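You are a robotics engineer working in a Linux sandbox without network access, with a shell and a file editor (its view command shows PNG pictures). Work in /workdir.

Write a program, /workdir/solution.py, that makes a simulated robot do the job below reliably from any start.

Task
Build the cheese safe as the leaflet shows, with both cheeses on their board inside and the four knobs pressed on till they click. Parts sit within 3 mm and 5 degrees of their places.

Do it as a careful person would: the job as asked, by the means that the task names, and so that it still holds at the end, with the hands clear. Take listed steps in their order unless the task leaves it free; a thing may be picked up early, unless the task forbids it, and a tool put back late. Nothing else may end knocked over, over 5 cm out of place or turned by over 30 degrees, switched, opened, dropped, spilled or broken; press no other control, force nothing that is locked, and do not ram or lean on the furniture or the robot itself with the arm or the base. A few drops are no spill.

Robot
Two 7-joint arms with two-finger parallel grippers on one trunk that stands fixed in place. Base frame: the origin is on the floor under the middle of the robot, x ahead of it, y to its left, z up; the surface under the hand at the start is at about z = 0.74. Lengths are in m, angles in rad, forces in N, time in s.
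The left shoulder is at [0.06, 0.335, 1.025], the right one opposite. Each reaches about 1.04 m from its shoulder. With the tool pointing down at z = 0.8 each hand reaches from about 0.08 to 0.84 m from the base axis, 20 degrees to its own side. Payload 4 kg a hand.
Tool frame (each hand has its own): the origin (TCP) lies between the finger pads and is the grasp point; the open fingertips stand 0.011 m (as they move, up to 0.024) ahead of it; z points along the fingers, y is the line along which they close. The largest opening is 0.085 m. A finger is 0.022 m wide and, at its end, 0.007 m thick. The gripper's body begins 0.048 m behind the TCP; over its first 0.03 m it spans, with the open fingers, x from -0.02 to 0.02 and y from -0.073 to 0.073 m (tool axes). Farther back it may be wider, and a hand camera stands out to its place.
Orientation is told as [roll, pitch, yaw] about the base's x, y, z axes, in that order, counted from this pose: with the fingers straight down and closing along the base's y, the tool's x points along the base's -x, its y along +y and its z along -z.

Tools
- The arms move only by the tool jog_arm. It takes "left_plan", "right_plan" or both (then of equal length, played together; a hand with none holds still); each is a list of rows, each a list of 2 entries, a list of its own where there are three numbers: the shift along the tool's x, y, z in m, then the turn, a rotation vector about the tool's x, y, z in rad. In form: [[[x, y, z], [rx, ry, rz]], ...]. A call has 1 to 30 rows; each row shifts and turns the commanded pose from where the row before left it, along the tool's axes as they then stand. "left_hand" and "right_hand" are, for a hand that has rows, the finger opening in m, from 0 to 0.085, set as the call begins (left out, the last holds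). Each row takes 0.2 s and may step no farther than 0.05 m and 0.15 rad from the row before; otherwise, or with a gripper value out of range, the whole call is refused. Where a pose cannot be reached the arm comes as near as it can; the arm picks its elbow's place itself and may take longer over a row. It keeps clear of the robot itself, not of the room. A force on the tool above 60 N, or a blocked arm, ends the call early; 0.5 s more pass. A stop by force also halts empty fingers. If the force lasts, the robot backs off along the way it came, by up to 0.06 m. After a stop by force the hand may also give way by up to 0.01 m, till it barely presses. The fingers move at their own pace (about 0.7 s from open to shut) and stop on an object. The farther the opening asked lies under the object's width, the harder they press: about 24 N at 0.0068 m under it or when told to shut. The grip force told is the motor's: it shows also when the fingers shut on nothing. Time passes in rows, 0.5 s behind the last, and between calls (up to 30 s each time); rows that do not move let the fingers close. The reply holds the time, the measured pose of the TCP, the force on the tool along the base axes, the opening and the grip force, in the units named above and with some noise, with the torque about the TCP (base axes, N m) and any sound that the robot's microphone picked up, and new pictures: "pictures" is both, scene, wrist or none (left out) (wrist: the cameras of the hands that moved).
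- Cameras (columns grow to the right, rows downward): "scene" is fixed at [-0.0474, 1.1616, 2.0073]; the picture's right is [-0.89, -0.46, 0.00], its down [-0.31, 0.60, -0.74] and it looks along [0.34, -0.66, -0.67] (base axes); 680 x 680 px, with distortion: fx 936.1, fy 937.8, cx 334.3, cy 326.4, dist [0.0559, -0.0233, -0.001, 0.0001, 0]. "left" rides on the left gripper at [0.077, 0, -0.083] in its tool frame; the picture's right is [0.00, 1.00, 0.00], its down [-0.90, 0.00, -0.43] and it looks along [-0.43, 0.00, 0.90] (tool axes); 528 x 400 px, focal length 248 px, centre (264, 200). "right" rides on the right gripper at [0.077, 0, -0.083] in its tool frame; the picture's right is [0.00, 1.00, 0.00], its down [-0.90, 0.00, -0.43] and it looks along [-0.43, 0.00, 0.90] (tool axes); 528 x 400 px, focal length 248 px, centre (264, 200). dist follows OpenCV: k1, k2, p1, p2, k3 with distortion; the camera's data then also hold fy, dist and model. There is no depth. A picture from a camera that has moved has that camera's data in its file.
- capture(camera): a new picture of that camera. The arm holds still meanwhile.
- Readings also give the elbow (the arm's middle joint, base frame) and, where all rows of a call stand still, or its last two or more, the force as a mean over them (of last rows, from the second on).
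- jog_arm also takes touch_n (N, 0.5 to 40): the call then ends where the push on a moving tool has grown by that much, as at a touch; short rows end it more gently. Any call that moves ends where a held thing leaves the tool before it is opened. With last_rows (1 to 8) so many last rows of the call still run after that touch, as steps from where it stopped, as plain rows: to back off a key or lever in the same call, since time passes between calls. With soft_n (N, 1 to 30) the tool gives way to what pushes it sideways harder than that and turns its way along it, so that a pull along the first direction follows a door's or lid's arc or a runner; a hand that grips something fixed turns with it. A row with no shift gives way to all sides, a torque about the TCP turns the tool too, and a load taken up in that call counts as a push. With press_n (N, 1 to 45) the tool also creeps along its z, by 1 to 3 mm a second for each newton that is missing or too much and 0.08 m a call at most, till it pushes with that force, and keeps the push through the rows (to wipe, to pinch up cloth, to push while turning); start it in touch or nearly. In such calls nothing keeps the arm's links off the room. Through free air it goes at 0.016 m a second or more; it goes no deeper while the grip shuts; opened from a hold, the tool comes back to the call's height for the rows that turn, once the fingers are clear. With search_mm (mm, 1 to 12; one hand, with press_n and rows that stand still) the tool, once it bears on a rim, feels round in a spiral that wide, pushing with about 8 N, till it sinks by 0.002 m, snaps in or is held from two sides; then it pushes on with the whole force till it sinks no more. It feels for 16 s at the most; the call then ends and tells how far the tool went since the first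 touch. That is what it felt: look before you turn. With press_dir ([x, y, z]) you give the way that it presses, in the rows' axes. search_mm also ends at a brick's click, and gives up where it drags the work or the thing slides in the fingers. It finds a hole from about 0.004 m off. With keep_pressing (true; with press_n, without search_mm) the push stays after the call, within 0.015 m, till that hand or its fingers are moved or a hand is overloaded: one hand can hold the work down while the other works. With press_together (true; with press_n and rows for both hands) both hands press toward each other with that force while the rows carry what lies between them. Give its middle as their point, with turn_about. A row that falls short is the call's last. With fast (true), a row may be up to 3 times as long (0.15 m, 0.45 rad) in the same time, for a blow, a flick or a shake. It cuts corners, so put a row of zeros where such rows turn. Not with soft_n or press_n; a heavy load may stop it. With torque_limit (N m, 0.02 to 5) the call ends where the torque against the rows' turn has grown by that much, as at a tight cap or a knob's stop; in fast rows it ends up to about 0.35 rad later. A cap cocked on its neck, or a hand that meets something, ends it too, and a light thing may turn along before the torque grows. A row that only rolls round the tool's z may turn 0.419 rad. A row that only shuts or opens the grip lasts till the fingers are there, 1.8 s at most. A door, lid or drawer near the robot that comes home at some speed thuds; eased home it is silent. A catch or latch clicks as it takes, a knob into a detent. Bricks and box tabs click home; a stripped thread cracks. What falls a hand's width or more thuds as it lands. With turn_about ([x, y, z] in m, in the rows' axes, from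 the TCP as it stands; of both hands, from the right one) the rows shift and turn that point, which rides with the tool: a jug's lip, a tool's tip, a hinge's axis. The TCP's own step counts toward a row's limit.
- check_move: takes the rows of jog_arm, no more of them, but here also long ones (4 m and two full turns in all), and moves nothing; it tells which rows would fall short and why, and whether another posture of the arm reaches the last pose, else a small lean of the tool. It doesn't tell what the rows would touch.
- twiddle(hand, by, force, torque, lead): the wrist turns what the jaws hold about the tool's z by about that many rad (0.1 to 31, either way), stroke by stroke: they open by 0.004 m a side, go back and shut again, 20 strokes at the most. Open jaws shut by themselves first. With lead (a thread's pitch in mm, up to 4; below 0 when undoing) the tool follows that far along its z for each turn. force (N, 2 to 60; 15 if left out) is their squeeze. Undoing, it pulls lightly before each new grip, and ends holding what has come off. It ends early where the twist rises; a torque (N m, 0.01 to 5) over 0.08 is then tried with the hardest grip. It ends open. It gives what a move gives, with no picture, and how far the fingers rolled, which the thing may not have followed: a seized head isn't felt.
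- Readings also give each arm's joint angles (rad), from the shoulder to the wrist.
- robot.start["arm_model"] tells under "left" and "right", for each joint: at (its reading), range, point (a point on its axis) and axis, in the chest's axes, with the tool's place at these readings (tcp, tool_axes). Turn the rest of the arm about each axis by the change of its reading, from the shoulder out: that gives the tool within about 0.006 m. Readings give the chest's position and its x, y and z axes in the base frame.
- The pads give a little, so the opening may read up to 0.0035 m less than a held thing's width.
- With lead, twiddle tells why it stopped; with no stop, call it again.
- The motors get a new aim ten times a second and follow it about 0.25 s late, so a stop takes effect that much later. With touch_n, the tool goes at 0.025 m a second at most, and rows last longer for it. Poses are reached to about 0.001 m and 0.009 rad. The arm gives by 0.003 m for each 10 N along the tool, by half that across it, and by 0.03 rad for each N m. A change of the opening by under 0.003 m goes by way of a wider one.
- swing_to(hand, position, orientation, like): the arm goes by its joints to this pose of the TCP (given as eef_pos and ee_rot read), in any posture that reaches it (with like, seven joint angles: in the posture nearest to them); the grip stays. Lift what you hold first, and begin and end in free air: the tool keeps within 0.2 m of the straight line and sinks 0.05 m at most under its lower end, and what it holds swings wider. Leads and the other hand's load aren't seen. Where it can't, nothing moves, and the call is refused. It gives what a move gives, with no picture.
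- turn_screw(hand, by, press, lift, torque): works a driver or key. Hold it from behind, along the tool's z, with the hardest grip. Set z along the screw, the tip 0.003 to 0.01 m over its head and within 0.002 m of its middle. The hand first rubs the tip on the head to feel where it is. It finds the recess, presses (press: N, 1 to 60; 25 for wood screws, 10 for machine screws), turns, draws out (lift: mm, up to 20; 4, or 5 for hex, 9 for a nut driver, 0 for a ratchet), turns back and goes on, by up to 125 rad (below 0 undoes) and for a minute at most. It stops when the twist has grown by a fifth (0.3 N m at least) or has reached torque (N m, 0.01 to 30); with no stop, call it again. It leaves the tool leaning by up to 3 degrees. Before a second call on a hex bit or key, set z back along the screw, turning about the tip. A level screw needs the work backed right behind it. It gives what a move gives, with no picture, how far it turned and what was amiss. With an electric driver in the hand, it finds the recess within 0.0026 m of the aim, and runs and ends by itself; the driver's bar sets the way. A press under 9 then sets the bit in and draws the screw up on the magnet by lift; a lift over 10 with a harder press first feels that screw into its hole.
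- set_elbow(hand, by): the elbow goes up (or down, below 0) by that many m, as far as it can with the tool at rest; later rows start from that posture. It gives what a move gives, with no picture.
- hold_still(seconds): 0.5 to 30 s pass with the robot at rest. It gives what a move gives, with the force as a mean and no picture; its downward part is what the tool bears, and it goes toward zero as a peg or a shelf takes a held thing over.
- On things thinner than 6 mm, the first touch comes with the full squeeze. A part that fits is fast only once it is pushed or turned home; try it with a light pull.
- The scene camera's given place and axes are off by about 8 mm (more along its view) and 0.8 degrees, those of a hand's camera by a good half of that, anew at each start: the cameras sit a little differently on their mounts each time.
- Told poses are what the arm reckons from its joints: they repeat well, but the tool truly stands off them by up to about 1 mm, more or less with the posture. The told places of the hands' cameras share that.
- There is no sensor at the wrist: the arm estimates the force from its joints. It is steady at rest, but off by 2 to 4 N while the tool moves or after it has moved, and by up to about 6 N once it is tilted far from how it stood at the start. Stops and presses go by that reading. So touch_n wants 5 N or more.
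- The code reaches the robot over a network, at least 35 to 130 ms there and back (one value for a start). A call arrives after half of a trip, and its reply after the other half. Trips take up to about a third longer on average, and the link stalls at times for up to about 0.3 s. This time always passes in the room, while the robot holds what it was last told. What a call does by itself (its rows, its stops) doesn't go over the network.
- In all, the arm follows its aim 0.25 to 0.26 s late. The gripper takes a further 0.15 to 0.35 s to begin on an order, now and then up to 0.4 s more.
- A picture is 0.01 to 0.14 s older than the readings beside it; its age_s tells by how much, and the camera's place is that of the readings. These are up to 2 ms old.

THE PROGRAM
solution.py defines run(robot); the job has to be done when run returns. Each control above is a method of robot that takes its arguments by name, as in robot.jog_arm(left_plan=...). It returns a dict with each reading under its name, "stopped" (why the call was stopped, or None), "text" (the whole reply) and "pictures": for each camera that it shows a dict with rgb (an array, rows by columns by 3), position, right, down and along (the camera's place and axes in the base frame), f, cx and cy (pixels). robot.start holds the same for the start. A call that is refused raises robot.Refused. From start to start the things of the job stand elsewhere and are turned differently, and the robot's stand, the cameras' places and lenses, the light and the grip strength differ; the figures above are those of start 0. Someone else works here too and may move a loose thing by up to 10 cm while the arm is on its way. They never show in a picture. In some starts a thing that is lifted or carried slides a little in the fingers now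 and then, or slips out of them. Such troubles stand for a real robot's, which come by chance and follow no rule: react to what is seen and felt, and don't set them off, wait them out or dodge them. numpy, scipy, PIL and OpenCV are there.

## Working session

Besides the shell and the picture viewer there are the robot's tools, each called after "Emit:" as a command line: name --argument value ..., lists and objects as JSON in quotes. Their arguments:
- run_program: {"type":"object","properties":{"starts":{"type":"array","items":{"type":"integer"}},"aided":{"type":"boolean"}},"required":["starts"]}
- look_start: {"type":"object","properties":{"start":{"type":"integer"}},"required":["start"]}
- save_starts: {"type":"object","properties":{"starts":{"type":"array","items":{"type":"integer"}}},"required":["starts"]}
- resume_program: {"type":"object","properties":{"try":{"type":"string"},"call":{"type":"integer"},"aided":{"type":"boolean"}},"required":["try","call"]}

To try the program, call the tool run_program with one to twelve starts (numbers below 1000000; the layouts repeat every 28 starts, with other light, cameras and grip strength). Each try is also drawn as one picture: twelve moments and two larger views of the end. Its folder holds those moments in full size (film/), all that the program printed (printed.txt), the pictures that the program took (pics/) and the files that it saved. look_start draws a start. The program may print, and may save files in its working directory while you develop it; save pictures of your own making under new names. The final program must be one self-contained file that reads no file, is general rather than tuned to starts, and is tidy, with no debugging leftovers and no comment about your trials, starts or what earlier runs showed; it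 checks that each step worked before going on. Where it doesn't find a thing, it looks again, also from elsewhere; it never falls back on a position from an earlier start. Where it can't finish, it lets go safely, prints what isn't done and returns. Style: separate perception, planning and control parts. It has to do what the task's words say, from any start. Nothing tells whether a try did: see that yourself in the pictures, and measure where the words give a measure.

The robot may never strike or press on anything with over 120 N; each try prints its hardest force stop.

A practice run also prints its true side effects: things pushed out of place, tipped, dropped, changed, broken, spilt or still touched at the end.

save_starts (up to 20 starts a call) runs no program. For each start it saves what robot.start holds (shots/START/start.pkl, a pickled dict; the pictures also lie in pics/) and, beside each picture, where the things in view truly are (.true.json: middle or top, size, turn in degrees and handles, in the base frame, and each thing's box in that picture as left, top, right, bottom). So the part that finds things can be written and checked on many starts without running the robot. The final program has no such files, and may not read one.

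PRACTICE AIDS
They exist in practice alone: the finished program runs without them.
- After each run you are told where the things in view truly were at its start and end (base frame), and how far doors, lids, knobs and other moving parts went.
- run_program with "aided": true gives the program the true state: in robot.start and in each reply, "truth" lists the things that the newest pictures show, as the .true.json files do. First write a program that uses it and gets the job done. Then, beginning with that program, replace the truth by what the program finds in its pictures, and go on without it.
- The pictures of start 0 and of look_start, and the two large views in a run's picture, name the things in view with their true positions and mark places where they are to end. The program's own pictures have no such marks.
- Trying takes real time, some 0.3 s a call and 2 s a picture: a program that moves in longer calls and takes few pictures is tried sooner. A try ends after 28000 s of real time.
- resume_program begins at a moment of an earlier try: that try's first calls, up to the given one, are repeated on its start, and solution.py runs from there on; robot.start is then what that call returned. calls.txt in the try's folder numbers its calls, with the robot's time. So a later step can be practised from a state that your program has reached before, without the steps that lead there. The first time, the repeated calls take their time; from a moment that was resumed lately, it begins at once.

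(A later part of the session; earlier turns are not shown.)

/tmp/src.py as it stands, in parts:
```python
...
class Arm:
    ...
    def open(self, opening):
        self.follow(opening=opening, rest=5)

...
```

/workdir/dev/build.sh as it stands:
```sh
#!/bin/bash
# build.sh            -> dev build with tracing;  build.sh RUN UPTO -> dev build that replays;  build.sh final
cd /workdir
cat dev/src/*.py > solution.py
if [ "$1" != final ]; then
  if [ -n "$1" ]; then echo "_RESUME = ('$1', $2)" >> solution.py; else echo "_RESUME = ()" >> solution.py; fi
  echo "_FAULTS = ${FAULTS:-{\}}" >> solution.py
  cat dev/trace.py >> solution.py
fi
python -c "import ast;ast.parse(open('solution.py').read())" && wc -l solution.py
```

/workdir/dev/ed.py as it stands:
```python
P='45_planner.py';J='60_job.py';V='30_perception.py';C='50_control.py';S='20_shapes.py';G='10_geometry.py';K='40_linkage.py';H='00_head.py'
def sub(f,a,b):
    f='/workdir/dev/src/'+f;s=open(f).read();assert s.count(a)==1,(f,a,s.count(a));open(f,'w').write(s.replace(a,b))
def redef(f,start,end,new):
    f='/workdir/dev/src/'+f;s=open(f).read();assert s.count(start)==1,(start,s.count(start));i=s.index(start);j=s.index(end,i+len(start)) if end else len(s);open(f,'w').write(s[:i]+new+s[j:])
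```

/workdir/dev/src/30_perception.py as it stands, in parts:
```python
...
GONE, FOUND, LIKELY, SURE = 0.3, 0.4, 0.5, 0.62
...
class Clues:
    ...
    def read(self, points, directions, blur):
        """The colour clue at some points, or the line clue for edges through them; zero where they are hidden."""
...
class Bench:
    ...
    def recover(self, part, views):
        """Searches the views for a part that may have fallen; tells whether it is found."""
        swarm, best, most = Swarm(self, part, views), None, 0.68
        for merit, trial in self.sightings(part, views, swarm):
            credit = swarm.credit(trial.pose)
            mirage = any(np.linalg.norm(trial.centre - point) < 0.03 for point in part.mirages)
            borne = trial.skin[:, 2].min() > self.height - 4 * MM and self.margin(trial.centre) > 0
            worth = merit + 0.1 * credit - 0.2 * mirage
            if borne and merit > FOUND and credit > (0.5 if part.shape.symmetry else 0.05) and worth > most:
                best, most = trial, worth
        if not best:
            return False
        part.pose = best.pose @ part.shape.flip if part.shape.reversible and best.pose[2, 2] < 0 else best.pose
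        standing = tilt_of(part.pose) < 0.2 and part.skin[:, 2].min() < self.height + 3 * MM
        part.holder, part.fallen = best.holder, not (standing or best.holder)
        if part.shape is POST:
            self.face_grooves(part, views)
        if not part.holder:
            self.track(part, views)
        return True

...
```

```bash
cd /workdir/dev; cat > e1.py <<'EOF'
from ed import *
sub(V,'''if borne and merit > FOUND and credit > (0.5 if part.shape.symmetry else 0.05) and worth > most:''','''if borne and merit > FOUND and worth > most and (credit > 0.5 or not part.shape.symmetry):''')
EOF
python e1.py; cat trace.py; cat ins.sh
```

```text
# ---- dev only: logging and replay ----
import pickle as _pickle, os as _os, time as _time, traceback as _traceback
_NOTES = []; _FITS = []; _STATE = {'n': 0}
class _Trace:
    def __init__(s, robot, replay=None, upto=0):
        s._r = robot; s.Refused = robot.Refused; s.log = []; s.pre = []
        s.start = robot.start
        if replay:
            import sys; sys.path.insert(0, '/workdir/dev')
            from util import load_log
            old = load_log(replay); s.start = old[0][2]; s.pre = [e for e in old[1:] if e[3] <= upto]
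        s.n = 0; s.log.append(('start', {}, s._slim(s.start), 0))
    def _slim(s, o):
        if not isinstance(o, dict): return o
        o = dict(o)
        if o.get('pictures'):
            o['pictures'] = {k: {**{a: b for a, b in p.items() if a != 'rgb'}, 'png': cv2.imencode('.png', p['rgb'])[1]} for k, p in o['pictures'].items()}
        return o
    def __getattr__(s, name):
        def call(**kw):
            s.n += 1; _STATE['n'] = s.n
            if s.pre:
                e = s.pre.pop(0); assert e[0] == name, (e[0], name, s.n); o = e[2]
                if isinstance(o, str): s.log.append((name, kw, o, s.n)); raise s.Refused(o)
            else:
                try: o = getattr(s._r, name)(**kw)
                except s.Refused as error:
                    s.log.append((name, kw, str(error), s.n)); _NOTES.append(f'{s.n} REFUSED {error}'); raise
            s.log.append((name, kw, s._slim(o), s.n))
            side = kw.get('hand') or ('left' if 'left_plan' in kw else 'right')
            extra = {k: v for k, v in kw.items() if not k.endswith('_plan') and k not in ('hand', 'position', 'orientation', 'like', 'press_dir')}
            known = ('time', 'left_', 'right_', 'chest ', 'picture', 'left joints', 'right joints', 'stopped')
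            text = [l for l in o['text'].split('\n') if l and not l.startswith(known)]
            _NOTES.append(f"{s.n} {name[:3]} {side[0]} t{o['time']:.0f} r{len(kw.get(side + '_plan', ()))} p{o[side + '_eef_pos']} F{o[side + '_force']} w{o[side + '_width']} g{o[side + '_finger_force']} q3 {o[side + '_joint angles'][2]:.2f} "
                          + ' '.join(f'{k[-5:]}={v:.4g}' if not isinstance(v, str) else v for k, v in extra.items()) + f" {(o['stopped'] or '').replace('the force on the tool changed by as much as was asked', 'TOUCH').split('; the commanded')[0]} {text or ''}")
            if o.get('truth'): _STATE['truth'] = o['truth']
            if o.get('truth') and o.get('pictures') and o[side + '_finger_force'] > 1 and _STATE.get('held'):
                T = pose(o[side + '_eef_pos'], Rotation.from_euler('xyz', o[side + '_ee_rot']).as_matrix() @ np.diag([-1., 1, -1]))
                th = _STATE['held']; c = apply(T @ inverse(th.grip.tool), th.thing.shape.centre)
                tr = o['truth']; tr = tr['things'] if isinstance(tr, dict) else tr
                m = [t for t in tr if th.thing.name.split()[-1] in t['name'].split()[-1:]]
                if m:
                    t = min(m, key=lambda t: np.linalg.norm(t['centre'] - c))
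                    _NOTES.append(f"     TRUE {(T[:3, :3].T @ (t['centre'] - c) * 1e3).round()} tilt {t['tilt']}")
            return o
        return call
_fit = fit
def fit(things, views, others, frame, slack):
    f = _fit(things, views, others, frame, slack)
    if _STATE['n'] >= 19 and not _STATE.get('quiet'):
        pack = lambda ts: [(t.name, t.pose.copy()) for t in ts]
        if slack is not SLID and slack is not SUNK:
            _FITS.append(dict(n=views[-1].n, ns=[v.n for v in views], things=pack(things), others=pack(others), frame=frame.copy(), slack=slack, change=f.change, support=f.support, mount=views[-1].camera.mount, told=views[-1].told))
            local = inverse(frame) @ f.change @ frame
            _NOTES.append(f"     fit {things[0].name}+{len(things) - 1} v{len(views)} {f.support:.2f}/{f.samples} d{(local[:3, 3] * 1e3).round(1)} r{(turn_vector(local[:3, :3]) * 1e3).round()}")
    return f
def _wrap(cls, name):
    def deco(g):
        old = getattr(cls, name); setattr(cls, name, lambda s, *a, **k: g(old, s, *a, **k))
    return deco
@_wrap(View, '__init__')
def _(old, s, *a): old(s, *a); s.n = _STATE['n']
_print = print
def print(*a):
    _NOTES.append("MISHAP " + " ".join(map(str, a))); _print(_STATE["n"], *a)
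def _grip(p): return f"{p.arm.side} pitch {np.arcsin(np.clip(p.grip.pads[2, 0], -1, 1)) / DEG:.0f} cost {p.cost:.2f}h{p.grip.pads[2, 3] * 1e3:.0f}"
@_wrap(Handler, 'bring')
def _(old, s, plan):
    _NOTES.append(f"PLAN {plan.thing.name} {_grip(plan)}")
    if plan.giver or plan.seat not in s.seats: _NOTES.append(f"VIA {plan.seat.carrier and plan.seat.carrier.name} {plan.seat.goal[:3, 3].round(3)} tilt {tilt_of(plan.seat.goal):.1f}" + (f" giver {_grip(plan.giver)} pinch {plan.giver.grip.outward} at {plan.meeting[:3, 3].round(2)}" if plan.giver else ""))
    return old(s, plan)
@_wrap(Handler, 'poke')
def _(old, s, pick, shift): _NOTES.append(f"VIA poke {pick.thing.name} {pick.arm.side} {shift.round(3)}"); return old(s, pick, shift)
@_wrap(Handler, 'slide')
def _(old, s, carrier, shift): _NOTES.append(f"VIA slide {carrier.name} {shift.round(3)}"); return old(s, carrier, shift)
@_wrap(Handler, 'gripped')
def _(old, s, pick): _STATE['held'] = pick; return old(s, pick)
@_wrap(Handler, 'see_load')
def _(old, s):
    old(s); e = s.load.hold @ s.load.grip.pads; e = inverse(pads_in_tool(s.load.grip.width)) @ e
    _NOTES.append(f"     HOLD d{(e[:3, 3] / MM).round(1)} r{(turn_vector(e[:3, :3]) * 1e3).round()}")
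@_wrap(Handler, 'lower')
def _(old, s, plan):
    old(s, plan); seat = plan.seat; s.carry(); _NOTES.append(f"INSERT {seat.name} off {((s.load.thing.centre - apply(seat.goal, s.load.thing.shape.centre)) / MM).round(1)}")
@_wrap(Bench, 'review')
def _(old, s, views, *a):
    _FITS.append(dict(n=-1, ns=[v.n for v in views], bench=[(t.name, t.pose.copy(), t.holder and s.things.index(t.holder), t.fallen, t.astray, [(h and s.things.index(h), p) for h, p in t.haunts]) for t in s.things], outline=s.outline, height=s.height, mounts=[v.camera.mount for v in views], balance=[v.camera.balance for v in views]))
    _STATE['quiet'] = True; r = old(s, views, *a); _STATE['quiet'] = False; return r
@_wrap(Bench, 'recover')
def _(old, s, part, views):
    r = old(s, part, views); _NOTES.append(f"FOUND {part.name} {r} {part.centre.round(3)} tilt {tilt_of(part.pose) / DEG:.0f} fallen {part.fallen} holder {part.holder and part.holder.name}"); return r
# fault injection: _FAULTS maps "name count" to "drop" or "slide"
_COUNT = Counter()
@_wrap(Handler, 'take')
def _(old, s, pick):
    _COUNT[pick.thing.name] += 1; _STATE['fault'] = _FAULTS.get(f"{pick.thing.name} {_COUNT[pick.thing.name]}"); return old(s, pick)
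@_wrap(Arm, 'shut')
def _(old, s):
    if _STATE.get('fault') != 'slide': return old(s)
    _STATE['fault'] = None; aim = s.aim; rng = np.random.default_rng(int(s.tool[0, 3] * 1e4))
    up, a = rng.uniform(6, 17) * MM, rng.uniform(-0.15, 0.15); _NOTES.append(f"FAULT slide {up / MM:.0f} {a:.2f}")
    s.follow(turned(shifted(aim, up * Z), a * aim[:3, 1], aim[:3, 3])); old(s); s.tool = aim
@_wrap(Worker, 'move')
def _(old, s, *path, **k):
    if not (s.load and _STATE.get('fault') == 'drop' and len(path) > 4): return old(s, *path, **k)
    _STATE['fault'] = None; rng = np.random.default_rng(int(s.arm.tool[0, 3] * 1e4)); cut = int(rng.uniform(0.05, 0.9) * len(path)); _NOTES.append(f"FAULT drop at {cut}/{len(path)}")
    s.arm.follow(*path[:cut + 1], pace=k.get('pace'), rest=0); s.arm.follow(*path[cut + 1:cut + 5], opening=s.load.grip.width + 0.02, pace=k.get('pace'), rest=1); s.arm.squeeze = 0; s.carry()
_run = run
def run(robot):
    t = _Trace(robot, *_RESUME)
    if 'random' in _FAULTS:
        rng = np.random.default_rng(int(t.start['pictures']['left']['rgb'].sum())); drops, slides = _FAULTS['random']
        keys = ['board 1', 'cheese 1', 'cheese 2', 'post 1', 'post 2', 'post 3', 'post 4', 'short panel 1', 'short panel 2', 'long panel 1', 'long panel 2', 'roof 1', 'knob 1', 'knob 2', 'knob 3', 'knob 4']
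        for i, k in enumerate(rng.permutation(keys)[:drops + slides]): _FAULTS[str(k)] = 'drop' if i < drops else 'slide'
        _NOTES.append(f'FAULTS {_FAULTS}')
    _STATE['t'] = t; t0 = _time.time(); c0 = _time.process_time()
    try: _run(t)
    except Exception: print(_traceback.format_exc()[-900:])
    finally:
        _pickle.dump(t.log, open('log.pkl', 'wb')); _pickle.dump(_FITS, open('fits.pkl', 'wb'))
        open('notes.txt', 'w').write('\n'.join(_NOTES) + '\n')
        print('calls', t.n, 'real %.0f cpu %.0f' % (_time.time() - t0, _time.process_time() - c0))
#!/bin/bash
# compact summary of insertions in runs
for d in "$@"; do echo "== $d"; python3 - "$d" <<'P'
import sys,re
out=[]
for l in open(f'/workdir/runs/{sys.argv[1]}/notes.txt'):
    l=l.rstrip()
    if l.startswith('PLAN'): w=l.split();out.append('\n'+w[1][:2]+' '+w[-5][0]+w[-3]+':')
    elif l.startswith('INSERT'):
        t=' '+re.sub(r'\s+',' ',l[l.index('['):])
        if out[-1]!=t: out.append(t)
    elif l.startswith('MISHAP'): out.append(' !'+l[7:70].replace('; looking again','').replace('; trying again','.'))
    elif l.startswith(('VIA','FOUND','FAULT')): out.append(' {'+re.sub(r'\s+',' ',l)+'}')
    else:
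        m=re.search(r'F\[.*, (.*?)\] w',l)
        if 'ch_mm' in l: out.append(' S')
        if 'heard' in l: out.append(' <'+re.search(r"heard: ([^']*)",l).group(1)+'>'+l.split()[0])
print(''.join(out).replace('\n',' | '))
P
done
```

```bash
cd /workdir/dev; python - <<'EOF'
s=open('trace.py').read()
s=s.replace("drops, slides = _FAULTS['random']","drops, slides, *part = _FAULTS['random']").replace("rng.permutation(keys)","rng.permutation(keys[slice(*part) if part else slice(None)])")
open('trace.py','w').write(s)
EOF
rm -rf src_v5; cp -r src src_v5; FAULTS='{"random":[2,1,7,16]}' ./build.sh; OMP_NUM_THREADS=1 timeout 300 python p1.py 0 19 2>&1 | tail -8
```

```text
2601 solution.py
0 br0 cr0 cr15s pr0 pr0 pl0 pl0 sr0w8 sr0w8 lr0w7 lr0w7 rl0 kl10 kl0 kl15 7s
19 br0 cr0 [panel rack [-39.  10.   0.]] cr25s(0.9) pr0 pr0 pr0 pr0 sr0w8 sr0w8 lr0w7 lr0w6 rl5 kr5 kl0 kl10 kl0 26s
```

Emit:
run_program --starts '[152,153,154,155,156,157,158,159,160,161,162,163]' --aided true

```text
start 152: the program ran to its end; ended at 1438 s after 442 calls; force stops 0; side effects: none; picture: runs/029_start152/film.png
truly, at the start (base frame, m): cheese safe base middle [0.56, -0.168, 0.757], turned -9.0 degrees; corner post middle [0.506, 0.177, 0.811], turned -121.0 degrees; corner post middle [0.48, 0.135, 0.811], turned -121.0 degrees; corner post middle [0.454, 0.092, 0.811], turned -121.0 degrees; corner post middle [0.428, 0.049, 0.811], turned -121.0 degrees; short gauze panel middle [0.593, -0.37, 0.792], turned -89.0 degrees; short gauze panel middle [0.633, -0.37, 0.792], turned -89.0 degrees; long gauze panel middle [0.673, -0.369, 0.792], turned -89.0 degrees; long gauze panel middle [0.713, -0.369, 0.792], turned -89.0 degrees; cheese board middle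 [0.462, -0.343, 0.758], turned -6.0 degrees; small goat cheese middle [0.794, -0.496, 0.755], turned 16.0 degrees; small goat cheese middle [0.635, -0.504, 0.755], turned 5.0 degrees; cheese safe roof middle [0.645, 0.105, 0.761], turned -90.0 degrees; wooden knob middle [0.776, 0.117, 0.753], turned -170.0 degrees; wooden knob middle [0.697, 0.314, 0.753], turned -26.0 degrees; wooden knob middle [0.51, 0.302, 0.753], turned 152.0 degrees
truly, at the end (base frame, m): cheese safe base middle [0.557, -0.169, 0.757], turned -9.0 degrees; corner post middle [0.488, -0.101, 0.816], turned -99.0 degrees; corner post middle [0.469, -0.212, 0.817], turned -9.0 degrees; short gauze panel middle [0.478, -0.156, 0.813], turned 80.0 degrees; long gauze panel middle [0.548, -0.225, 0.813], turned 170.0 degrees; cheese board middle [0.559, -0.17, 0.787], turned -9.0 degrees; small goat cheese middle [0.525, -0.165, 0.793], turned 36.0 degrees; small goat cheese middle [0.592, -0.176, 0.793], turned 116.0 degrees; cheese safe roof middle [0.557, -0.17, 0.88], turned 171.0 degrees; wooden knob middle [0.488, -0.101, 0.882], turned 155.0 degrees; wooden knob middle [0.627, -0.238, 0.882], turned -81.0 degrees; wooden knob middle [0.646, -0.127, 0.882], turned 173.0 degrees; wooden knob middle [0.469, -0.212, 0.882], turned -171.0 degrees
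36 the board needs a closer look; looking again
206 the long panel fell out of the fingers; looking again
239 the fingers missed the long panel; looking again
261 the fingers missed the long panel; looking again
362 the knob fell out of the fingers; looking again
384 the fingers missed the knob; looking again
442 the cheese safe is built
442 calls 442 real 1361 cpu 197

start 153: the program ran to its end; ended at 1191 s after 368 calls; force stops 0; side effects: none; picture: runs/029_start153/film.png
truly, at the start (base frame, m): cheese safe base middle [0.546, -0.145, 0.757], turned 137.0 degrees; corner post middle [0.471, 0.2, 0.811], turned -110.0 degrees; corner post middle [0.454, 0.153, 0.811], turned -110.0 degrees; corner post middle [0.437, 0.106, 0.811], turned -110.0 degrees; corner post middle [0.42, 0.059, 0.811], turned -110.0 degrees; short gauze panel middle [0.593, -0.387, 0.792], turned -109.0 degrees; short gauze panel middle [0.631, -0.4, 0.792], turned -109.0 degrees; long gauze panel middle [0.669, -0.413, 0.792], turned -109.0 degrees; long gauze panel middle [0.707, -0.426, 0.792], turned -109.0 degrees; cheese board middle [0.43, -0.37, 0.758], turned 32.0 degrees; small goat cheese middle [0.526, -0.612, 0.755], turned -121.0 degrees; small goat cheese middle [0.493, -0.506, 0.755], turned 70.0 degrees; cheese safe roof middle [0.643, 0.137, 0.761], turned -85.0 degrees; wooden knob middle [0.558, 0.289, 0.753], turned -159.0 degrees; wooden knob middle [0.83, 0.255, 0.753], turned 68.0 degrees; wooden knob middle [0.504, 0.336, 0.753], turned 14.0 degrees
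truly, at the end (base frame, m): cheese safe base middle [0.546, -0.145, 0.757], turned 137.0 degrees; corner post middle [0.643, -0.158, 0.817], turned 138.0 degrees; corner post middle [0.567, -0.24, 0.816], turned 47.0 degrees; corner post middle [0.525, -0.05, 0.816], turned -132.0 degrees; corner post middle [0.449, -0.132, 0.817], turned -43.0 degrees; short gauze panel middle [0.605, -0.199, 0.813], turned 48.0 degrees; short gauze panel middle [0.487, -0.091, 0.813], turned -132.0 degrees; long gauze panel middle [0.584, -0.104, 0.813], turned 137.0 degrees; long gauze panel middle [0.508, -0.186, 0.813], turned 138.0 degrees; cheese board middle [0.546, -0.145, 0.787], turned 137.0 degrees; small goat cheese middle [0.571, -0.168, 0.793], turned -119.0 degrees; small goat cheese middle [0.52, -0.122, 0.793], turned 57.0 degrees; cheese safe roof middle [0.546, -0.146, 0.88], turned -43.0 degrees; wooden knob middle [0.525, -0.05, 0.882], turned -142.0 degrees; wooden knob middle [0.643, -0.158, 0.882], turned 52.0 degrees; wooden knob middle [0.567, -0.24, 0.882], turned -29.0 degrees
121 the short panel fell out of the fingers; looking again
268 the knob fell out of the fingers; looking again
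368 the cheese safe is built
368 calls 368 real 1261 cpu 200

start 154: the program ran to its end; ended at 1160 s after 363 calls; force stops 0; side effects: none; picture: runs/029_start154/film.png
truly, at the start (base frame, m): cheese safe base middle [0.553, 0.01, 0.757], turned -163.0 degrees; corner post middle [0.513, 0.31, 0.811], turned -100.0 degrees; corner post middle [0.504, 0.261, 0.811], turned -100.0 degrees; corner post middle [0.495, 0.212, 0.811], turned -100.0 degrees; corner post middle [0.486, 0.163, 0.811], turned -100.0 degrees; short gauze panel middle [0.615, -0.248, 0.792], turned -92.0 degrees; short gauze panel middle [0.655, -0.249, 0.792], turned -92.0 degrees; long gauze panel middle [0.695, -0.25, 0.792], turned -92.0 degrees; long gauze panel middle [0.735, -0.251, 0.792], turned -92.0 degrees; cheese board middle [0.491, -0.209, 0.758], turned 28.0 degrees; small goat cheese middle [0.481, -0.48, 0.755], turned 128.0 degrees; small goat cheese middle [0.514, -0.355, 0.755], turned -92.0 degrees; cheese safe roof middle [0.645, 0.255, 0.761], turned -90.0 degrees; wooden knob middle [0.777, 0.354, 0.753], turned 130.0 degrees; wooden knob middle [0.709, 0.403, 0.753], turned -73.0 degrees; wooden knob middle [0.777, 0.113, 0.753], turned 177.0 degrees
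truly, at the end (base frame, m): cheese safe base middle [0.553, 0.01, 0.757], turned -163.0 degrees; corner post middle [0.46, 0.041, 0.817], turned -73.0 degrees; corner post middle [0.493, -0.066, 0.816], turned 16.0 degrees; short gauze panel middle [0.477, -0.013, 0.813], turned -73.0 degrees; cheese safe roof middle [0.553, 0.01, 0.88], turned -163.0 degrees; wooden knob middle [0.493, -0.066, 0.882], turned 57.0 degrees; wooden knob middle [0.614, 0.087, 0.882], turned -71.0 degrees; wooden knob middle [0.461, 0.041, 0.882], turned 164.0 degrees; wooden knob middle [0.646, -0.02, 0.882], turned -171.0 degrees
35 the cheese isn't where it was; looking again
201 the long panel fell out of the fingers; looking again
283 the roof fell out of the fingers; looking again
363 the cheese safe is built
363 calls 363 real 1221 cpu 185

start 155: the program ran to its end; ended at 3028 s after 744 calls; force stops 0; side effects: cs knob2 on the floor; picture: runs/029_start155/film.png
truly, at the start (base frame, m): cheese safe base middle [0.54, -0.134, 0.757], turned 179.0 degrees; corner post middle [0.539, 0.235, 0.811], turned -104.0 degrees; corner post middle [0.528, 0.187, 0.811], turned -104.0 degrees; corner post middle [0.516, 0.138, 0.811], turned -104.0 degrees; corner post middle [0.504, 0.09, 0.811], turned -104.0 degrees; short gauze panel middle [0.704, -0.302, 0.792], turned -88.0 degrees; short gauze panel middle [0.744, -0.301, 0.792], turned -88.0 degrees; long gauze panel middle [0.784, -0.299, 0.792], turned -88.0 degrees; long gauze panel middle [0.824, -0.298, 0.792], turned -88.0 degrees; cheese board middle [0.764, -0.109, 0.758], turned 93.0 degrees; small goat cheese middle [0.565, -0.519, 0.755], turned -94.0 degrees; small goat cheese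 middle [0.564, -0.33, 0.755], turned -118.0 degrees; cheese safe roof middle [0.691, 0.111, 0.761], turned -107.0 degrees; wooden knob middle [0.865, 0.219, 0.753], turned 35.0 degrees; wooden knob middle [0.573, 0.36, 0.753], turned 81.0 degrees; wooden knob middle [0.562, 0.405, 0.753], turned 151.0 degrees
truly, at the end (base frame, m): cheese safe base middle [0.54, -0.134, 0.757], turned 179.0 degrees; corner post middle [0.459, -0.189, 0.817], turned -1.0 degrees; corner post middle [0.462, -0.077, 0.816], turned -91.0 degrees; corner post middle [0.622, -0.079, 0.816], turned 179.0 degrees; long gauze panel middle [0.542, -0.078, 0.813], turned 179.0 degrees; long gauze panel middle [0.539, -0.19, 0.813], turned 179.0 degrees; cheese board middle [0.54, -0.134, 0.787], turned 179.0 degrees; small goat cheese middle [0.506, -0.133, 0.793], turned -65.0 degrees; cheese safe roof middle [0.541, -0.134, 0.88], turned 179.0 degrees; wooden knob middle [0.462, -0.077, 0.882], turned -41.0 degrees; wooden knob middle [0.619, -0.192, 0.882], turned 87.0 degrees; wooden knob middle [0.622, -0.079, 0.882], turned -39.0 degrees
20 the board isn't where it was; looking again
148 the short panel fell out of the fingers; looking again
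285 the roof can't be put in; looking again
341 the knob fell out of the fingers; looking again
403 no knob can be brought to its place; looking again
436 no knob can be brought to its place; looking again
448 no knob can be brought to its place; looking again
460 no knob can be brought to its place; looking again
562 no knob can be brought to its place; looking again
573 no knob can be brought to its place; looking again
604 no knob can be brought to its place; looking again
635 no knob can be brought to its place; looking again
728 the fingers missed the knob; looking again
742 giving up on a knob
744 not in place: knob
744 calls 744 real 2530 cpu 680

start 156: the program ran to its end; ended at 1348 s after 411 calls; force stops 0; side effects: none; picture: runs/029_start156/film.png
truly, at the start (base frame, m): cheese safe base middle [0.588, -0.182, 0.757], turned 14.0 degrees; corner post middle [0.445, 0.186, 0.811], turned -67.0 degrees; corner post middle [0.465, 0.14, 0.811], turned -67.0 degrees; corner post middle [0.484, 0.094, 0.811], turned -67.0 degrees; corner post middle [0.504, 0.048, 0.811], turned -67.0 degrees; short gauze panel middle [0.622, -0.425, 0.792], turned -82.0 degrees; short gauze panel middle [0.662, -0.419, 0.792], turned -82.0 degrees; long gauze panel middle [0.701, -0.414, 0.792], turned -82.0 degrees; long gauze panel middle [0.741, -0.409, 0.792], turned -82.0 degrees; cheese board middle [0.449, -0.417, 0.758], turned 54.0 degrees; small goat cheese middle [0.635, -0.587, 0.755], turned 83.0 degrees; small goat cheese middle [0.754, -0.169, 0.755], turned -105.0 degrees; cheese safe roof middle [0.636, 0.087, 0.761], turned -88.0 degrees; wooden knob middle [0.628, 0.238, 0.753], turned 176.0 degrees; wooden knob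 middle [0.694, 0.244, 0.753], turned 85.0 degrees; wooden knob middle [0.749, -0.011, 0.753], turned -16.0 degrees
truly, at the end (base frame, m): cheese safe base middle [0.588, -0.182, 0.757], turned 14.0 degrees; corner post middle [0.682, -0.217, 0.817], turned 104.0 degrees; corner post middle [0.654, -0.108, 0.817], turned -166.0 degrees; corner post middle [0.495, -0.147, 0.817], turned -77.0 degrees; corner post middle [0.52, -0.256, 0.817], turned 14.0 degrees; short gauze panel middle [0.668, -0.163, 0.813], turned 104.0 degrees; short gauze panel middle [0.508, -0.201, 0.813], turned 103.0 degrees; long gauze panel middle [0.604, -0.237, 0.879], turned 13.0 degrees; long gauze panel middle [0.741, -0.411, 0.792], turned -80.0 degrees; cheese board middle [0.588, -0.182, 0.787], turned 14.0 degrees; small goat cheese middle [0.62, -0.174, 0.793], turned 111.0 degrees; small goat cheese middle [0.555, -0.19, 0.793], turned -106.0 degrees; cheese safe roof middle [0.636, 0.087, 0.761], turned -88.0 degrees; wooden knob middle [0.628, 0.238, 0.753], turned 176.0 degrees; wooden knob middle [0.694, 0.244, 0.753], turned 85.0 degrees; wooden knob middle [0.749, -0.011, 0.753], turned -16.0 degrees
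164 the long panel fell out of the fingers; looking again
185 the long panel slipped out; looking again
206 the long panel slipped out; looking again
227 the long panel slipped out; looking again
267 the long panel slipped out; looking again
288 the long panel slipped out; looking again
309 the long panel slipped out; looking again
349 the fingers missed the long panel; looking again
392 the long panel caught on a post; trying again
398 the long panel can't be put in; looking again
410 giving up on a long panel
411 not in place: long panel, long panel, roof, knob, knob, knob, knob
411 calls 411 real 1250 cpu 170

start 157: the program ran to its end; ended at 1553 s after 475 calls; force stops 0; side effects: none; picture: runs/029_start157/film.png
truly, at the start (base frame, m): cheese safe base middle [0.709, -0.176, 0.757], turned 4.0 degrees; corner post middle [0.534, 0.129, 0.811], turned -90.0 degrees; corner post middle [0.534, 0.079, 0.811], turned -90.0 degrees; corner post middle [0.534, 0.029, 0.811], turned -90.0 degrees; corner post middle [0.534, -0.021, 0.811], turned -90.0 degrees; short gauze panel middle [0.62, -0.427, 0.792], turned -77.0 degrees; short gauze panel middle [0.659, -0.419, 0.792], turned -77.0 degrees; long gauze panel middle [0.698, -0.41, 0.792], turned -77.0 degrees; long gauze panel middle [0.737, -0.401, 0.792], turned -77.0 degrees; cheese board middle [0.528, -0.163, 0.758], turned 91.0 degrees; small goat cheese middle [0.737, -0.567, 0.755], turned -57.0 degrees; small goat cheese middle [0.831, -0.529, 0.755], turned -38.0 degrees; cheese safe roof middle [0.665, 0.074, 0.761], turned -93.0 degrees; wooden knob middle [0.76, 0.272, 0.753], turned -99.0 degrees; wooden knob middle [0.568, 0.216, 0.753], turned 15.0 degrees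; wooden knob middle [0.785, -0.023, 0.753], turned -2.0 degrees
truly, at the end (base frame, m): cheese safe base middle [0.632, -0.196, 0.757], turned 4.0 degrees; corner post middle [0.716, -0.246, 0.817], turned 94.0 degrees; corner post middle [0.708, -0.134, 0.816], turned -176.0 degrees; corner post middle [0.548, -0.146, 0.817], turned -86.0 degrees; corner post middle [0.556, -0.258, 0.816], turned 4.0 degrees; short gauze panel middle [0.712, -0.19, 0.813], turned 94.0 degrees; short gauze panel middle [0.552, -0.202, 0.813], turned 94.0 degrees; long gauze panel middle [0.637, -0.252, 0.813], turned 4.0 degrees; long gauze panel middle [0.628, -0.14, 0.813], turned 4.0 degrees; cheese board middle [0.631, -0.197, 0.787], turned 4.0 degrees; small goat cheese middle [0.665, -0.194, 0.793], turned -3.0 degrees; cheese safe roof middle [0.632, -0.196, 0.88], turned -176.0 degrees; wooden knob middle [0.716, -0.246, 0.882], turned -115.0 degrees; wooden knob middle [0.548, -0.146, 0.882], turned 119.0 degrees; wooden knob middle [0.708, -0.134, 0.882], turned -21.0 degrees
54 the cheese fell out of the fingers; looking again
116 the cheese needs a closer look; looking again
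205 the short panel fell out of the fingers; looking again
336 the knob fell out of the fingers; looking again
370 the knob fell out of the fingers; looking again
475 the cheese safe is built
475 calls 475 real 1403 cpu 234

start 158: the program ran to its end; ended at 1628 s after 511 calls; force stops 0; side effects: none; picture: runs/029_start158/film.png
truly, at the start (base frame, m): cheese safe base middle [0.677, -0.069, 0.757], turned -88.0 degrees; corner post middle [0.52, 0.288, 0.811], turned -79.0 degrees; corner post middle [0.529, 0.239, 0.811], turned -79.0 degrees; corner post middle [0.539, 0.19, 0.811], turned -79.0 degrees; corner post middle [0.548, 0.141, 0.811], turned -79.0 degrees; short gauze panel middle [0.625, -0.283, 0.792], turned -95.0 degrees; short gauze panel middle [0.665, -0.286, 0.792], turned -95.0 degrees; long gauze panel middle [0.705, -0.29, 0.792], turned -95.0 degrees; long gauze panel middle [0.745, -0.293, 0.792], turned -95.0 degrees; cheese board middle [0.498, -0.229, 0.758], turned -33.0 degrees; small goat cheese middle [0.623, -0.456, 0.755], turned 47.0 degrees; small goat cheese middle [0.834, -0.409, 0.755], turned 145.0 degrees; cheese safe roof middle [0.756, 0.147, 0.761], turned 174.0 degrees; wooden knob middle [0.578, 0.463, 0.753], turned 2.0 degrees; wooden knob middle [0.612, 0.324, 0.753], turned 10.0 degrees; wooden knob middle [0.705, 0.266, 0.753], turned 32.0 degrees
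truly, at the end (base frame, m): cheese safe base middle [0.68, -0.067, 0.757], turned -89.0 degrees; corner post middle [0.623, 0.012, 0.817], turned -89.0 degrees; corner post middle [0.625, -0.148, 0.816], turned 1.0 degrees; corner post middle [0.737, -0.146, 0.817], turned 90.0 degrees; long gauze panel middle [0.624, -0.068, 0.813], turned -89.0 degrees; cheese safe roof middle [0.68, -0.067, 0.88], turned 91.0 degrees; wooden knob middle [0.735, 0.014, 0.882], turned -27.0 degrees; wooden knob middle [0.737, -0.146, 0.882], turned -19.0 degrees; wooden knob middle [0.623, 0.012, 0.882], turned -43.0 degrees; wooden knob middle [0.625, -0.148, 0.882], turned -154.0 degrees
135 the short panel fell out of the fingers; looking again
178 the left arm refused a move: it found no way there; nothing moved; trying again
182 the left arm refused a move: it found no way there; nothing moved; trying again
186 the left arm refused a move: it found no way there; nothing moved; trying again
190 the short panel can't be put in; looking again
215 the fingers missed the short panel; looking again
286 the short panel fell out of the fingers; looking again
343 the long panel fell out of the fingers; looking again
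374 the long panel fell out of the fingers; looking again
511 the cheese safe is built
511 calls 511 real 1380 cpu 186

start 159: the program ran to its end; ended at 1447 s after 414 calls; force stops 0; side effects: none; picture: runs/029_start159/film.png
truly, at the start (base frame, m): cheese safe base middle [0.561, -0.161, 0.757], turned -78.0 degrees; corner post middle [0.506, 0.17, 0.811], turned -84.0 degrees; corner post middle [0.511, 0.121, 0.811], turned -84.0 degrees; corner post middle [0.517, 0.071, 0.811], turned -84.0 degrees; corner post middle [0.522, 0.021, 0.811], turned -84.0 degrees; short gauze panel middle [0.705, -0.371, 0.792], turned -90.0 degrees; short gauze panel middle [0.745, -0.371, 0.792], turned -90.0 degrees; long gauze panel middle [0.785, -0.371, 0.792], turned -90.0 degrees; long gauze panel middle [0.825, -0.37, 0.792], turned -90.0 degrees; cheese board middle [0.727, -0.556, 0.758], turned 71.0 degrees; small goat cheese middle [0.893, -0.439, 0.755], turned -25.0 degrees; small goat cheese middle [0.603, -0.551, 0.755], turned -111.0 degrees; cheese safe roof middle [0.74, 0.11, 0.761], turned 112.0 degrees; wooden knob middle [0.64, 0.374, 0.753], turned -168.0 degrees; wooden knob middle [0.758, 0.321, 0.753], turned -28.0 degrees; wooden knob middle [0.588, 0.296, 0.753], turned 173.0 degrees
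truly, at the end (base frame, m): cheese safe base middle [0.561, -0.161, 0.757], turned -78.0 degrees; corner post middle [0.633, -0.227, 0.816], turned 102.0 degrees; corner post middle [0.6, -0.071, 0.816], turned -167.0 degrees; corner post middle [0.491, -0.094, 0.816], turned -79.0 degrees; corner post middle [0.523, -0.25, 0.816], turned 12.0 degrees; short gauze panel middle [0.545, -0.083, 0.813], turned 12.0 degrees; short gauze panel middle [0.578, -0.239, 0.813], turned 12.0 degrees; long gauze panel middle [0.614, 0.023, 0.756], turned -45.0 degrees; long gauze panel middle [0.785, -0.371, 0.792], turned -90.0 degrees; cheese board middle [0.562, -0.161, 0.787], turned 102.0 degrees; small goat cheese middle [0.554, -0.127, 0.793], turned 76.0 degrees; small goat cheese middle [0.568, -0.193, 0.793], turned -9.0 degrees; cheese safe roof middle [0.74, 0.111, 0.761], turned 112.0 degrees; wooden knob middle [0.64, 0.374, 0.753], turned -168.0 degrees; wooden knob middle [0.758, 0.321, 0.753], turned -28.0 degrees; wooden knob middle [0.588, 0.296, 0.753], turned 173.0 degrees
179 the long panel fell out of the fingers; looking again
211 the fingers missed the long panel; looking again
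232 the fingers missed the long panel; looking again
253 the fingers missed the long panel; looking again
294 the fingers missed the long panel; looking again
315 the fingers missed the long panel; looking again
337 the fingers missed the long panel; looking again
378 the fingers missed the long panel; looking again
400 the fingers missed the long panel; looking again
412 giving up on a long panel
414 not in place: long panel, long panel, roof, knob, knob, knob, knob
414 calls 414 real 1228 cpu 168

start 160: the program ran to its end; ended at 1094 s after 335 calls; force stops 0; side effects: none; picture: runs/029_start160/film.png
truly, at the start (base frame, m): cheese safe base middle [0.6, -0.193, 0.757], turned -62.0 degrees; corner post middle [0.469, 0.157, 0.811], turned -89.0 degrees; corner post middle [0.47, 0.107, 0.811], turned -89.0 degrees; corner post middle [0.471, 0.057, 0.811], turned -89.0 degrees; corner post middle [0.471, 0.007, 0.811], turned -89.0 degrees; short gauze panel middle [0.571, -0.474, 0.792], turned -75.0 degrees; short gauze panel middle [0.609, -0.464, 0.792], turned -75.0 degrees; long gauze panel middle [0.648, -0.454, 0.792], turned -75.0 degrees; long gauze panel middle [0.687, -0.444, 0.792], turned -75.0 degrees; cheese board middle [0.475, -0.564, 0.758], turned 92.0 degrees; small goat cheese middle [0.712, -0.612, 0.755], turned -73.0 degrees; small goat cheese middle [0.611, -0.688, 0.755], turned 35.0 degrees; cheese safe roof middle [0.593, 0.077, 0.761], turned -93.0 degrees; wooden knob middle [0.841, 0.304, 0.753], turned -89.0 degrees; wooden knob middle [0.779, 0.102, 0.753], turned -40.0 degrees; wooden knob middle [0.843, 0.117, 0.753], turned 100.0 degrees
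truly, at the end (base frame, m): cheese safe base middle [0.6, -0.193, 0.757], turned -62.0 degrees; corner post middle [0.513, -0.149, 0.816], turned -60.0 degrees; corner post middle [0.588, -0.29, 0.816], turned 28.0 degrees; short gauze panel middle [0.637, -0.263, 0.813], turned 28.0 degrees; long gauze panel middle [0.551, -0.219, 0.813], turned -62.0 degrees; cheese board middle [0.6, -0.193, 0.787], turned 118.0 degrees; wooden knob middle [0.841, 0.304, 0.753], turned -89.0 degrees; panel holder middle [0.629, -0.459, 0.754], turned -75.0 degrees
137 the short panel fell out of the fingers; looking again
285 the knob fell out of the fingers; looking again
334 not found: knob
335 not in place: knob, knob
335 calls 335 real 1175 cpu 142

start 161: the program ran to its end; ended at 1433 s after 442 calls; force stops 0; side effects: none; picture: runs/029_start161/film.png
truly, at the start (base frame, m): cheese safe base middle [0.551, -0.202, 0.757], turned 10.0 degrees; corner post middle [0.437, 0.177, 0.811], turned -83.0 degrees; corner post middle [0.443, 0.128, 0.811], turned -83.0 degrees; corner post middle [0.45, 0.078, 0.811], turned -83.0 degrees; corner post middle [0.456, 0.028, 0.811], turned -83.0 degrees; short gauze panel middle [0.574, -0.412, 0.792], turned -93.0 degrees; short gauze panel middle [0.614, -0.414, 0.792], turned -93.0 degrees; long gauze panel middle [0.654, -0.416, 0.792], turned -93.0 degrees; long gauze panel middle [0.694, -0.418, 0.792], turned -93.0 degrees; cheese board middle [0.45, -0.483, 0.758], turned -169.0 degrees; small goat cheese middle [0.428, -0.386, 0.755], turned 106.0 degrees; small goat cheese middle [0.673, -0.558, 0.755], turned 108.0 degrees; cheese safe roof middle [0.626, 0.048, 0.761], turned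 -80.0 degrees; wooden knob middle [0.721, 0.285, 0.753], turned -38.0 degrees; wooden knob middle [0.485, 0.262, 0.753], turned -54.0 degrees; wooden knob middle [0.832, 0.122, 0.753], turned -164.0 degrees
truly, at the end (base frame, m): cheese safe base middle [0.551, -0.202, 0.757], turned 10.0 degrees; corner post middle [0.639, -0.245, 0.816], turned 100.0 degrees; corner post middle [0.621, -0.134, 0.816], turned -171.0 degrees; corner post middle [0.463, -0.16, 0.816], turned -80.0 degrees; corner post middle [0.481, -0.271, 0.816], turned 10.0 degrees; short gauze panel middle [0.63, -0.19, 0.813], turned 99.0 degrees; short gauze panel middle [0.472, -0.215, 0.813], turned 99.0 degrees; long gauze panel middle [0.543, -0.147, 0.813], turned 9.0 degrees; long gauze panel middle [0.56, -0.258, 0.813], turned 9.0 degrees; cheese board middle [0.551, -0.203, 0.787], turned -171.0 degrees; small goat cheese middle [0.584, -0.197, 0.793], turned 116.0 degrees; small goat cheese middle [0.517, -0.209, 0.793], turned -153.0 degrees; cheese safe roof middle [0.551, -0.203, 0.88], turned -171.0 degrees; wooden knob middle [0.481, -0.271, 0.882], turned -104.0 degrees; wooden knob middle [0.639, -0.245, 0.882], turned -105.0 degrees; wooden knob middle [0.463, -0.16, 0.882], turned 142.0 degrees
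26 the board fell out of the fingers; looking again
194 the long panel fell out of the fingers; looking again
215 the fingers missed the long panel; looking again
254 the long panel fell out of the fingers; looking again
353 the roof slipped out; looking again
442 the cheese safe is built
442 calls 442 real 1328 cpu 173

start 162: the program ran to its end; ended at 746 s after 249 calls; force stops 0; side effects: none; picture: runs/029_start162/film.png
truly, at the start (base frame, m): cheese safe base middle [0.585, -0.042, 0.757], turned 160.0 degrees; corner post middle [0.438, 0.315, 0.811], turned -80.0 degrees; corner post middle [0.446, 0.266, 0.811], turned -80.0 degrees; corner post middle [0.455, 0.217, 0.811], turned -80.0 degrees; corner post middle [0.464, 0.168, 0.811], turned -80.0 degrees; short gauze panel middle [0.599, -0.279, 0.792], turned -90.0 degrees; short gauze panel middle [0.639, -0.279, 0.792], turned -90.0 degrees; long gauze panel middle [0.679, -0.279, 0.792], turned -90.0 degrees; long gauze panel middle [0.719, -0.279, 0.792], turned -90.0 degrees; cheese board middle [0.539, -0.498, 0.758], turned 177.0 degrees; small goat cheese middle [0.469, -0.297, 0.755], turned -145.0 degrees; small goat cheese middle [0.682, -0.453, 0.755], turned -107.0 degrees; cheese safe roof middle [0.633, 0.239, 0.761], turned 2.0 degrees; wooden knob middle [0.411, 0.08, 0.753], turned 10.0 degrees; wooden knob middle [0.538, 0.354, 0.753], turned 17.0 degrees; wooden knob middle [0.477, 0.437, 0.753], turned -121.0 degrees
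truly, at the end (base frame, m): cheese safe base middle [0.585, -0.042, 0.757], turned 160.0 degrees; corner post middle [0.491, -0.067, 0.816], turned -20.0 degrees; corner post middle [0.529, 0.038, 0.816], turned -110.0 degrees; corner post middle [0.679, -0.017, 0.816], turned 159.0 degrees; corner post middle [0.641, -0.122, 0.817], turned 70.0 degrees; short gauze panel middle [0.66, -0.069, 0.813], turned -110.0 degrees; short gauze panel middle [0.51, -0.015, 0.813], turned -110.0 degrees; long gauze panel middle [0.603, 0.011, 0.813], turned 160.0 degrees; long gauze panel middle [0.627, -0.161, 0.777], turned 176.0 degrees; cheese board middle [0.585, -0.041, 0.787], turned 160.0 degrees; small goat cheese middle [0.553, -0.03, 0.793], turned -168.0 degrees; small goat cheese middle [0.617, -0.053, 0.793], turned -99.0 degrees; cheese safe roof middle [0.633, 0.239, 0.761], turned 2.0 degrees; wooden knob middle [0.411, 0.08, 0.753], turned 10.0 degrees; wooden knob middle [0.538, 0.354, 0.753], turned 17.0 degrees; wooden knob middle [0.477, 0.437, 0.753], turned -121.0 degrees
43 the cheese slipped out; looking again
61 the cheese slipped out; looking again
238 the long panel fell out of the fingers; looking again
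249 ^^^^^^^^^^^^^^^^^^
  File "solution.py", line 1646, in handover
    if (meeting := self.meeting(pick, placing)) is not None:
                   ~~~~~~~~~~~~^^^^^^^^^^^^^^^
  File "solution.py", line 1629, in meeting
    place = hand_pose((x, y, 1), heading, lean) @ inverse(own)
                                                  ~~~~~~~^^^^^
  File "solution.py", line 76, in inverse
    return np.linalg.inv(frame)
           ~~~~~~~~~~~~~^^^^^^^
    ainv = _umath_linalg.inv(a, signature=signature)
    raise LinAlgError("Singular matrix")
numpy.linalg.LinAlgError: Singular matrix

249 calls 249 real 786 cpu 105

start 163: the program ran to its end; ended at 1228 s after 380 calls; force stops 0; side effects: none; picture: runs/029_start163/film.png
truly, at the start (base frame, m): cheese safe base middle [0.503, -0.153, 0.757], turned -88.0 degrees; corner post middle [0.555, 0.19, 0.811], turned -105.0 degrees; corner post middle [0.543, 0.141, 0.811], turned -105.0 degrees; corner post middle [0.53, 0.093, 0.811], turned -105.0 degrees; corner post middle [0.517, 0.045, 0.811], turned -105.0 degrees; short gauze panel middle [0.535, -0.435, 0.792], turned -63.0 degrees; short gauze panel middle [0.571, -0.417, 0.792], turned -63.0 degrees; long gauze panel middle [0.607, -0.399, 0.792], turned -63.0 degrees; long gauze panel middle [0.643, -0.381, 0.792], turned -63.0 degrees; cheese board middle [0.76, -0.228, 0.758], turned -84.0 degrees; small goat cheese middle [0.589, -0.564, 0.755], turned 118.0 degrees; small goat cheese middle [0.641, -0.159, 0.755], turned 18.0 degrees; cheese safe roof middle [0.794, 0.29, 0.761], turned -77.0 degrees; wooden knob middle [0.553, 0.256, 0.753], turned 167.0 degrees; wooden knob middle [0.48, 0.256, 0.753], turned -67.0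 degrees; wooden knob middle [0.534, 0.315, 0.753], turned 81.0 degrees
truly, at the end (base frame, m): cheese safe base middle [0.503, -0.153, 0.757], turned -88.0 degrees; corner post middle [0.444, -0.075, 0.817], turned -88.0 degrees; corner post middle [0.561, -0.231, 0.817], turned 92.0 degrees; corner post middle [0.449, -0.235, 0.816], turned 2.0 degrees; short gauze panel middle [0.505, -0.233, 0.813], turned 2.0 degrees; long gauze panel middle [0.558, -0.151, 0.813], turned 92.0 degrees; cheese board middle [0.503, -0.153, 0.787], turned -88.0 degrees; small goat cheese middle [0.504, -0.187, 0.793], turned -135.0 degrees; cheese safe roof middle [0.502, -0.153, 0.88], turned -88.0 degrees; wooden knob middle [0.444, -0.075, 0.882], turned 49.0 degrees; wooden knob middle [0.561, -0.231, 0.882], turned -126.0 degrees; wooden knob middle [0.556, -0.072, 0.882], turned 84.0 degrees; wooden knob middle [0.449, -0.235, 0.882], turned -75.0 degrees; panel holder middle [0.589, -0.408, 0.754], turned -63.0 degrees
130 the short panel fell out of the fingers; looking again
150 the short panel fell out of the fingers; looking again
185 the fingers missed the short panel; looking again
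380 the cheese safe is built
380 calls 380 real 1354 cpu 223
```

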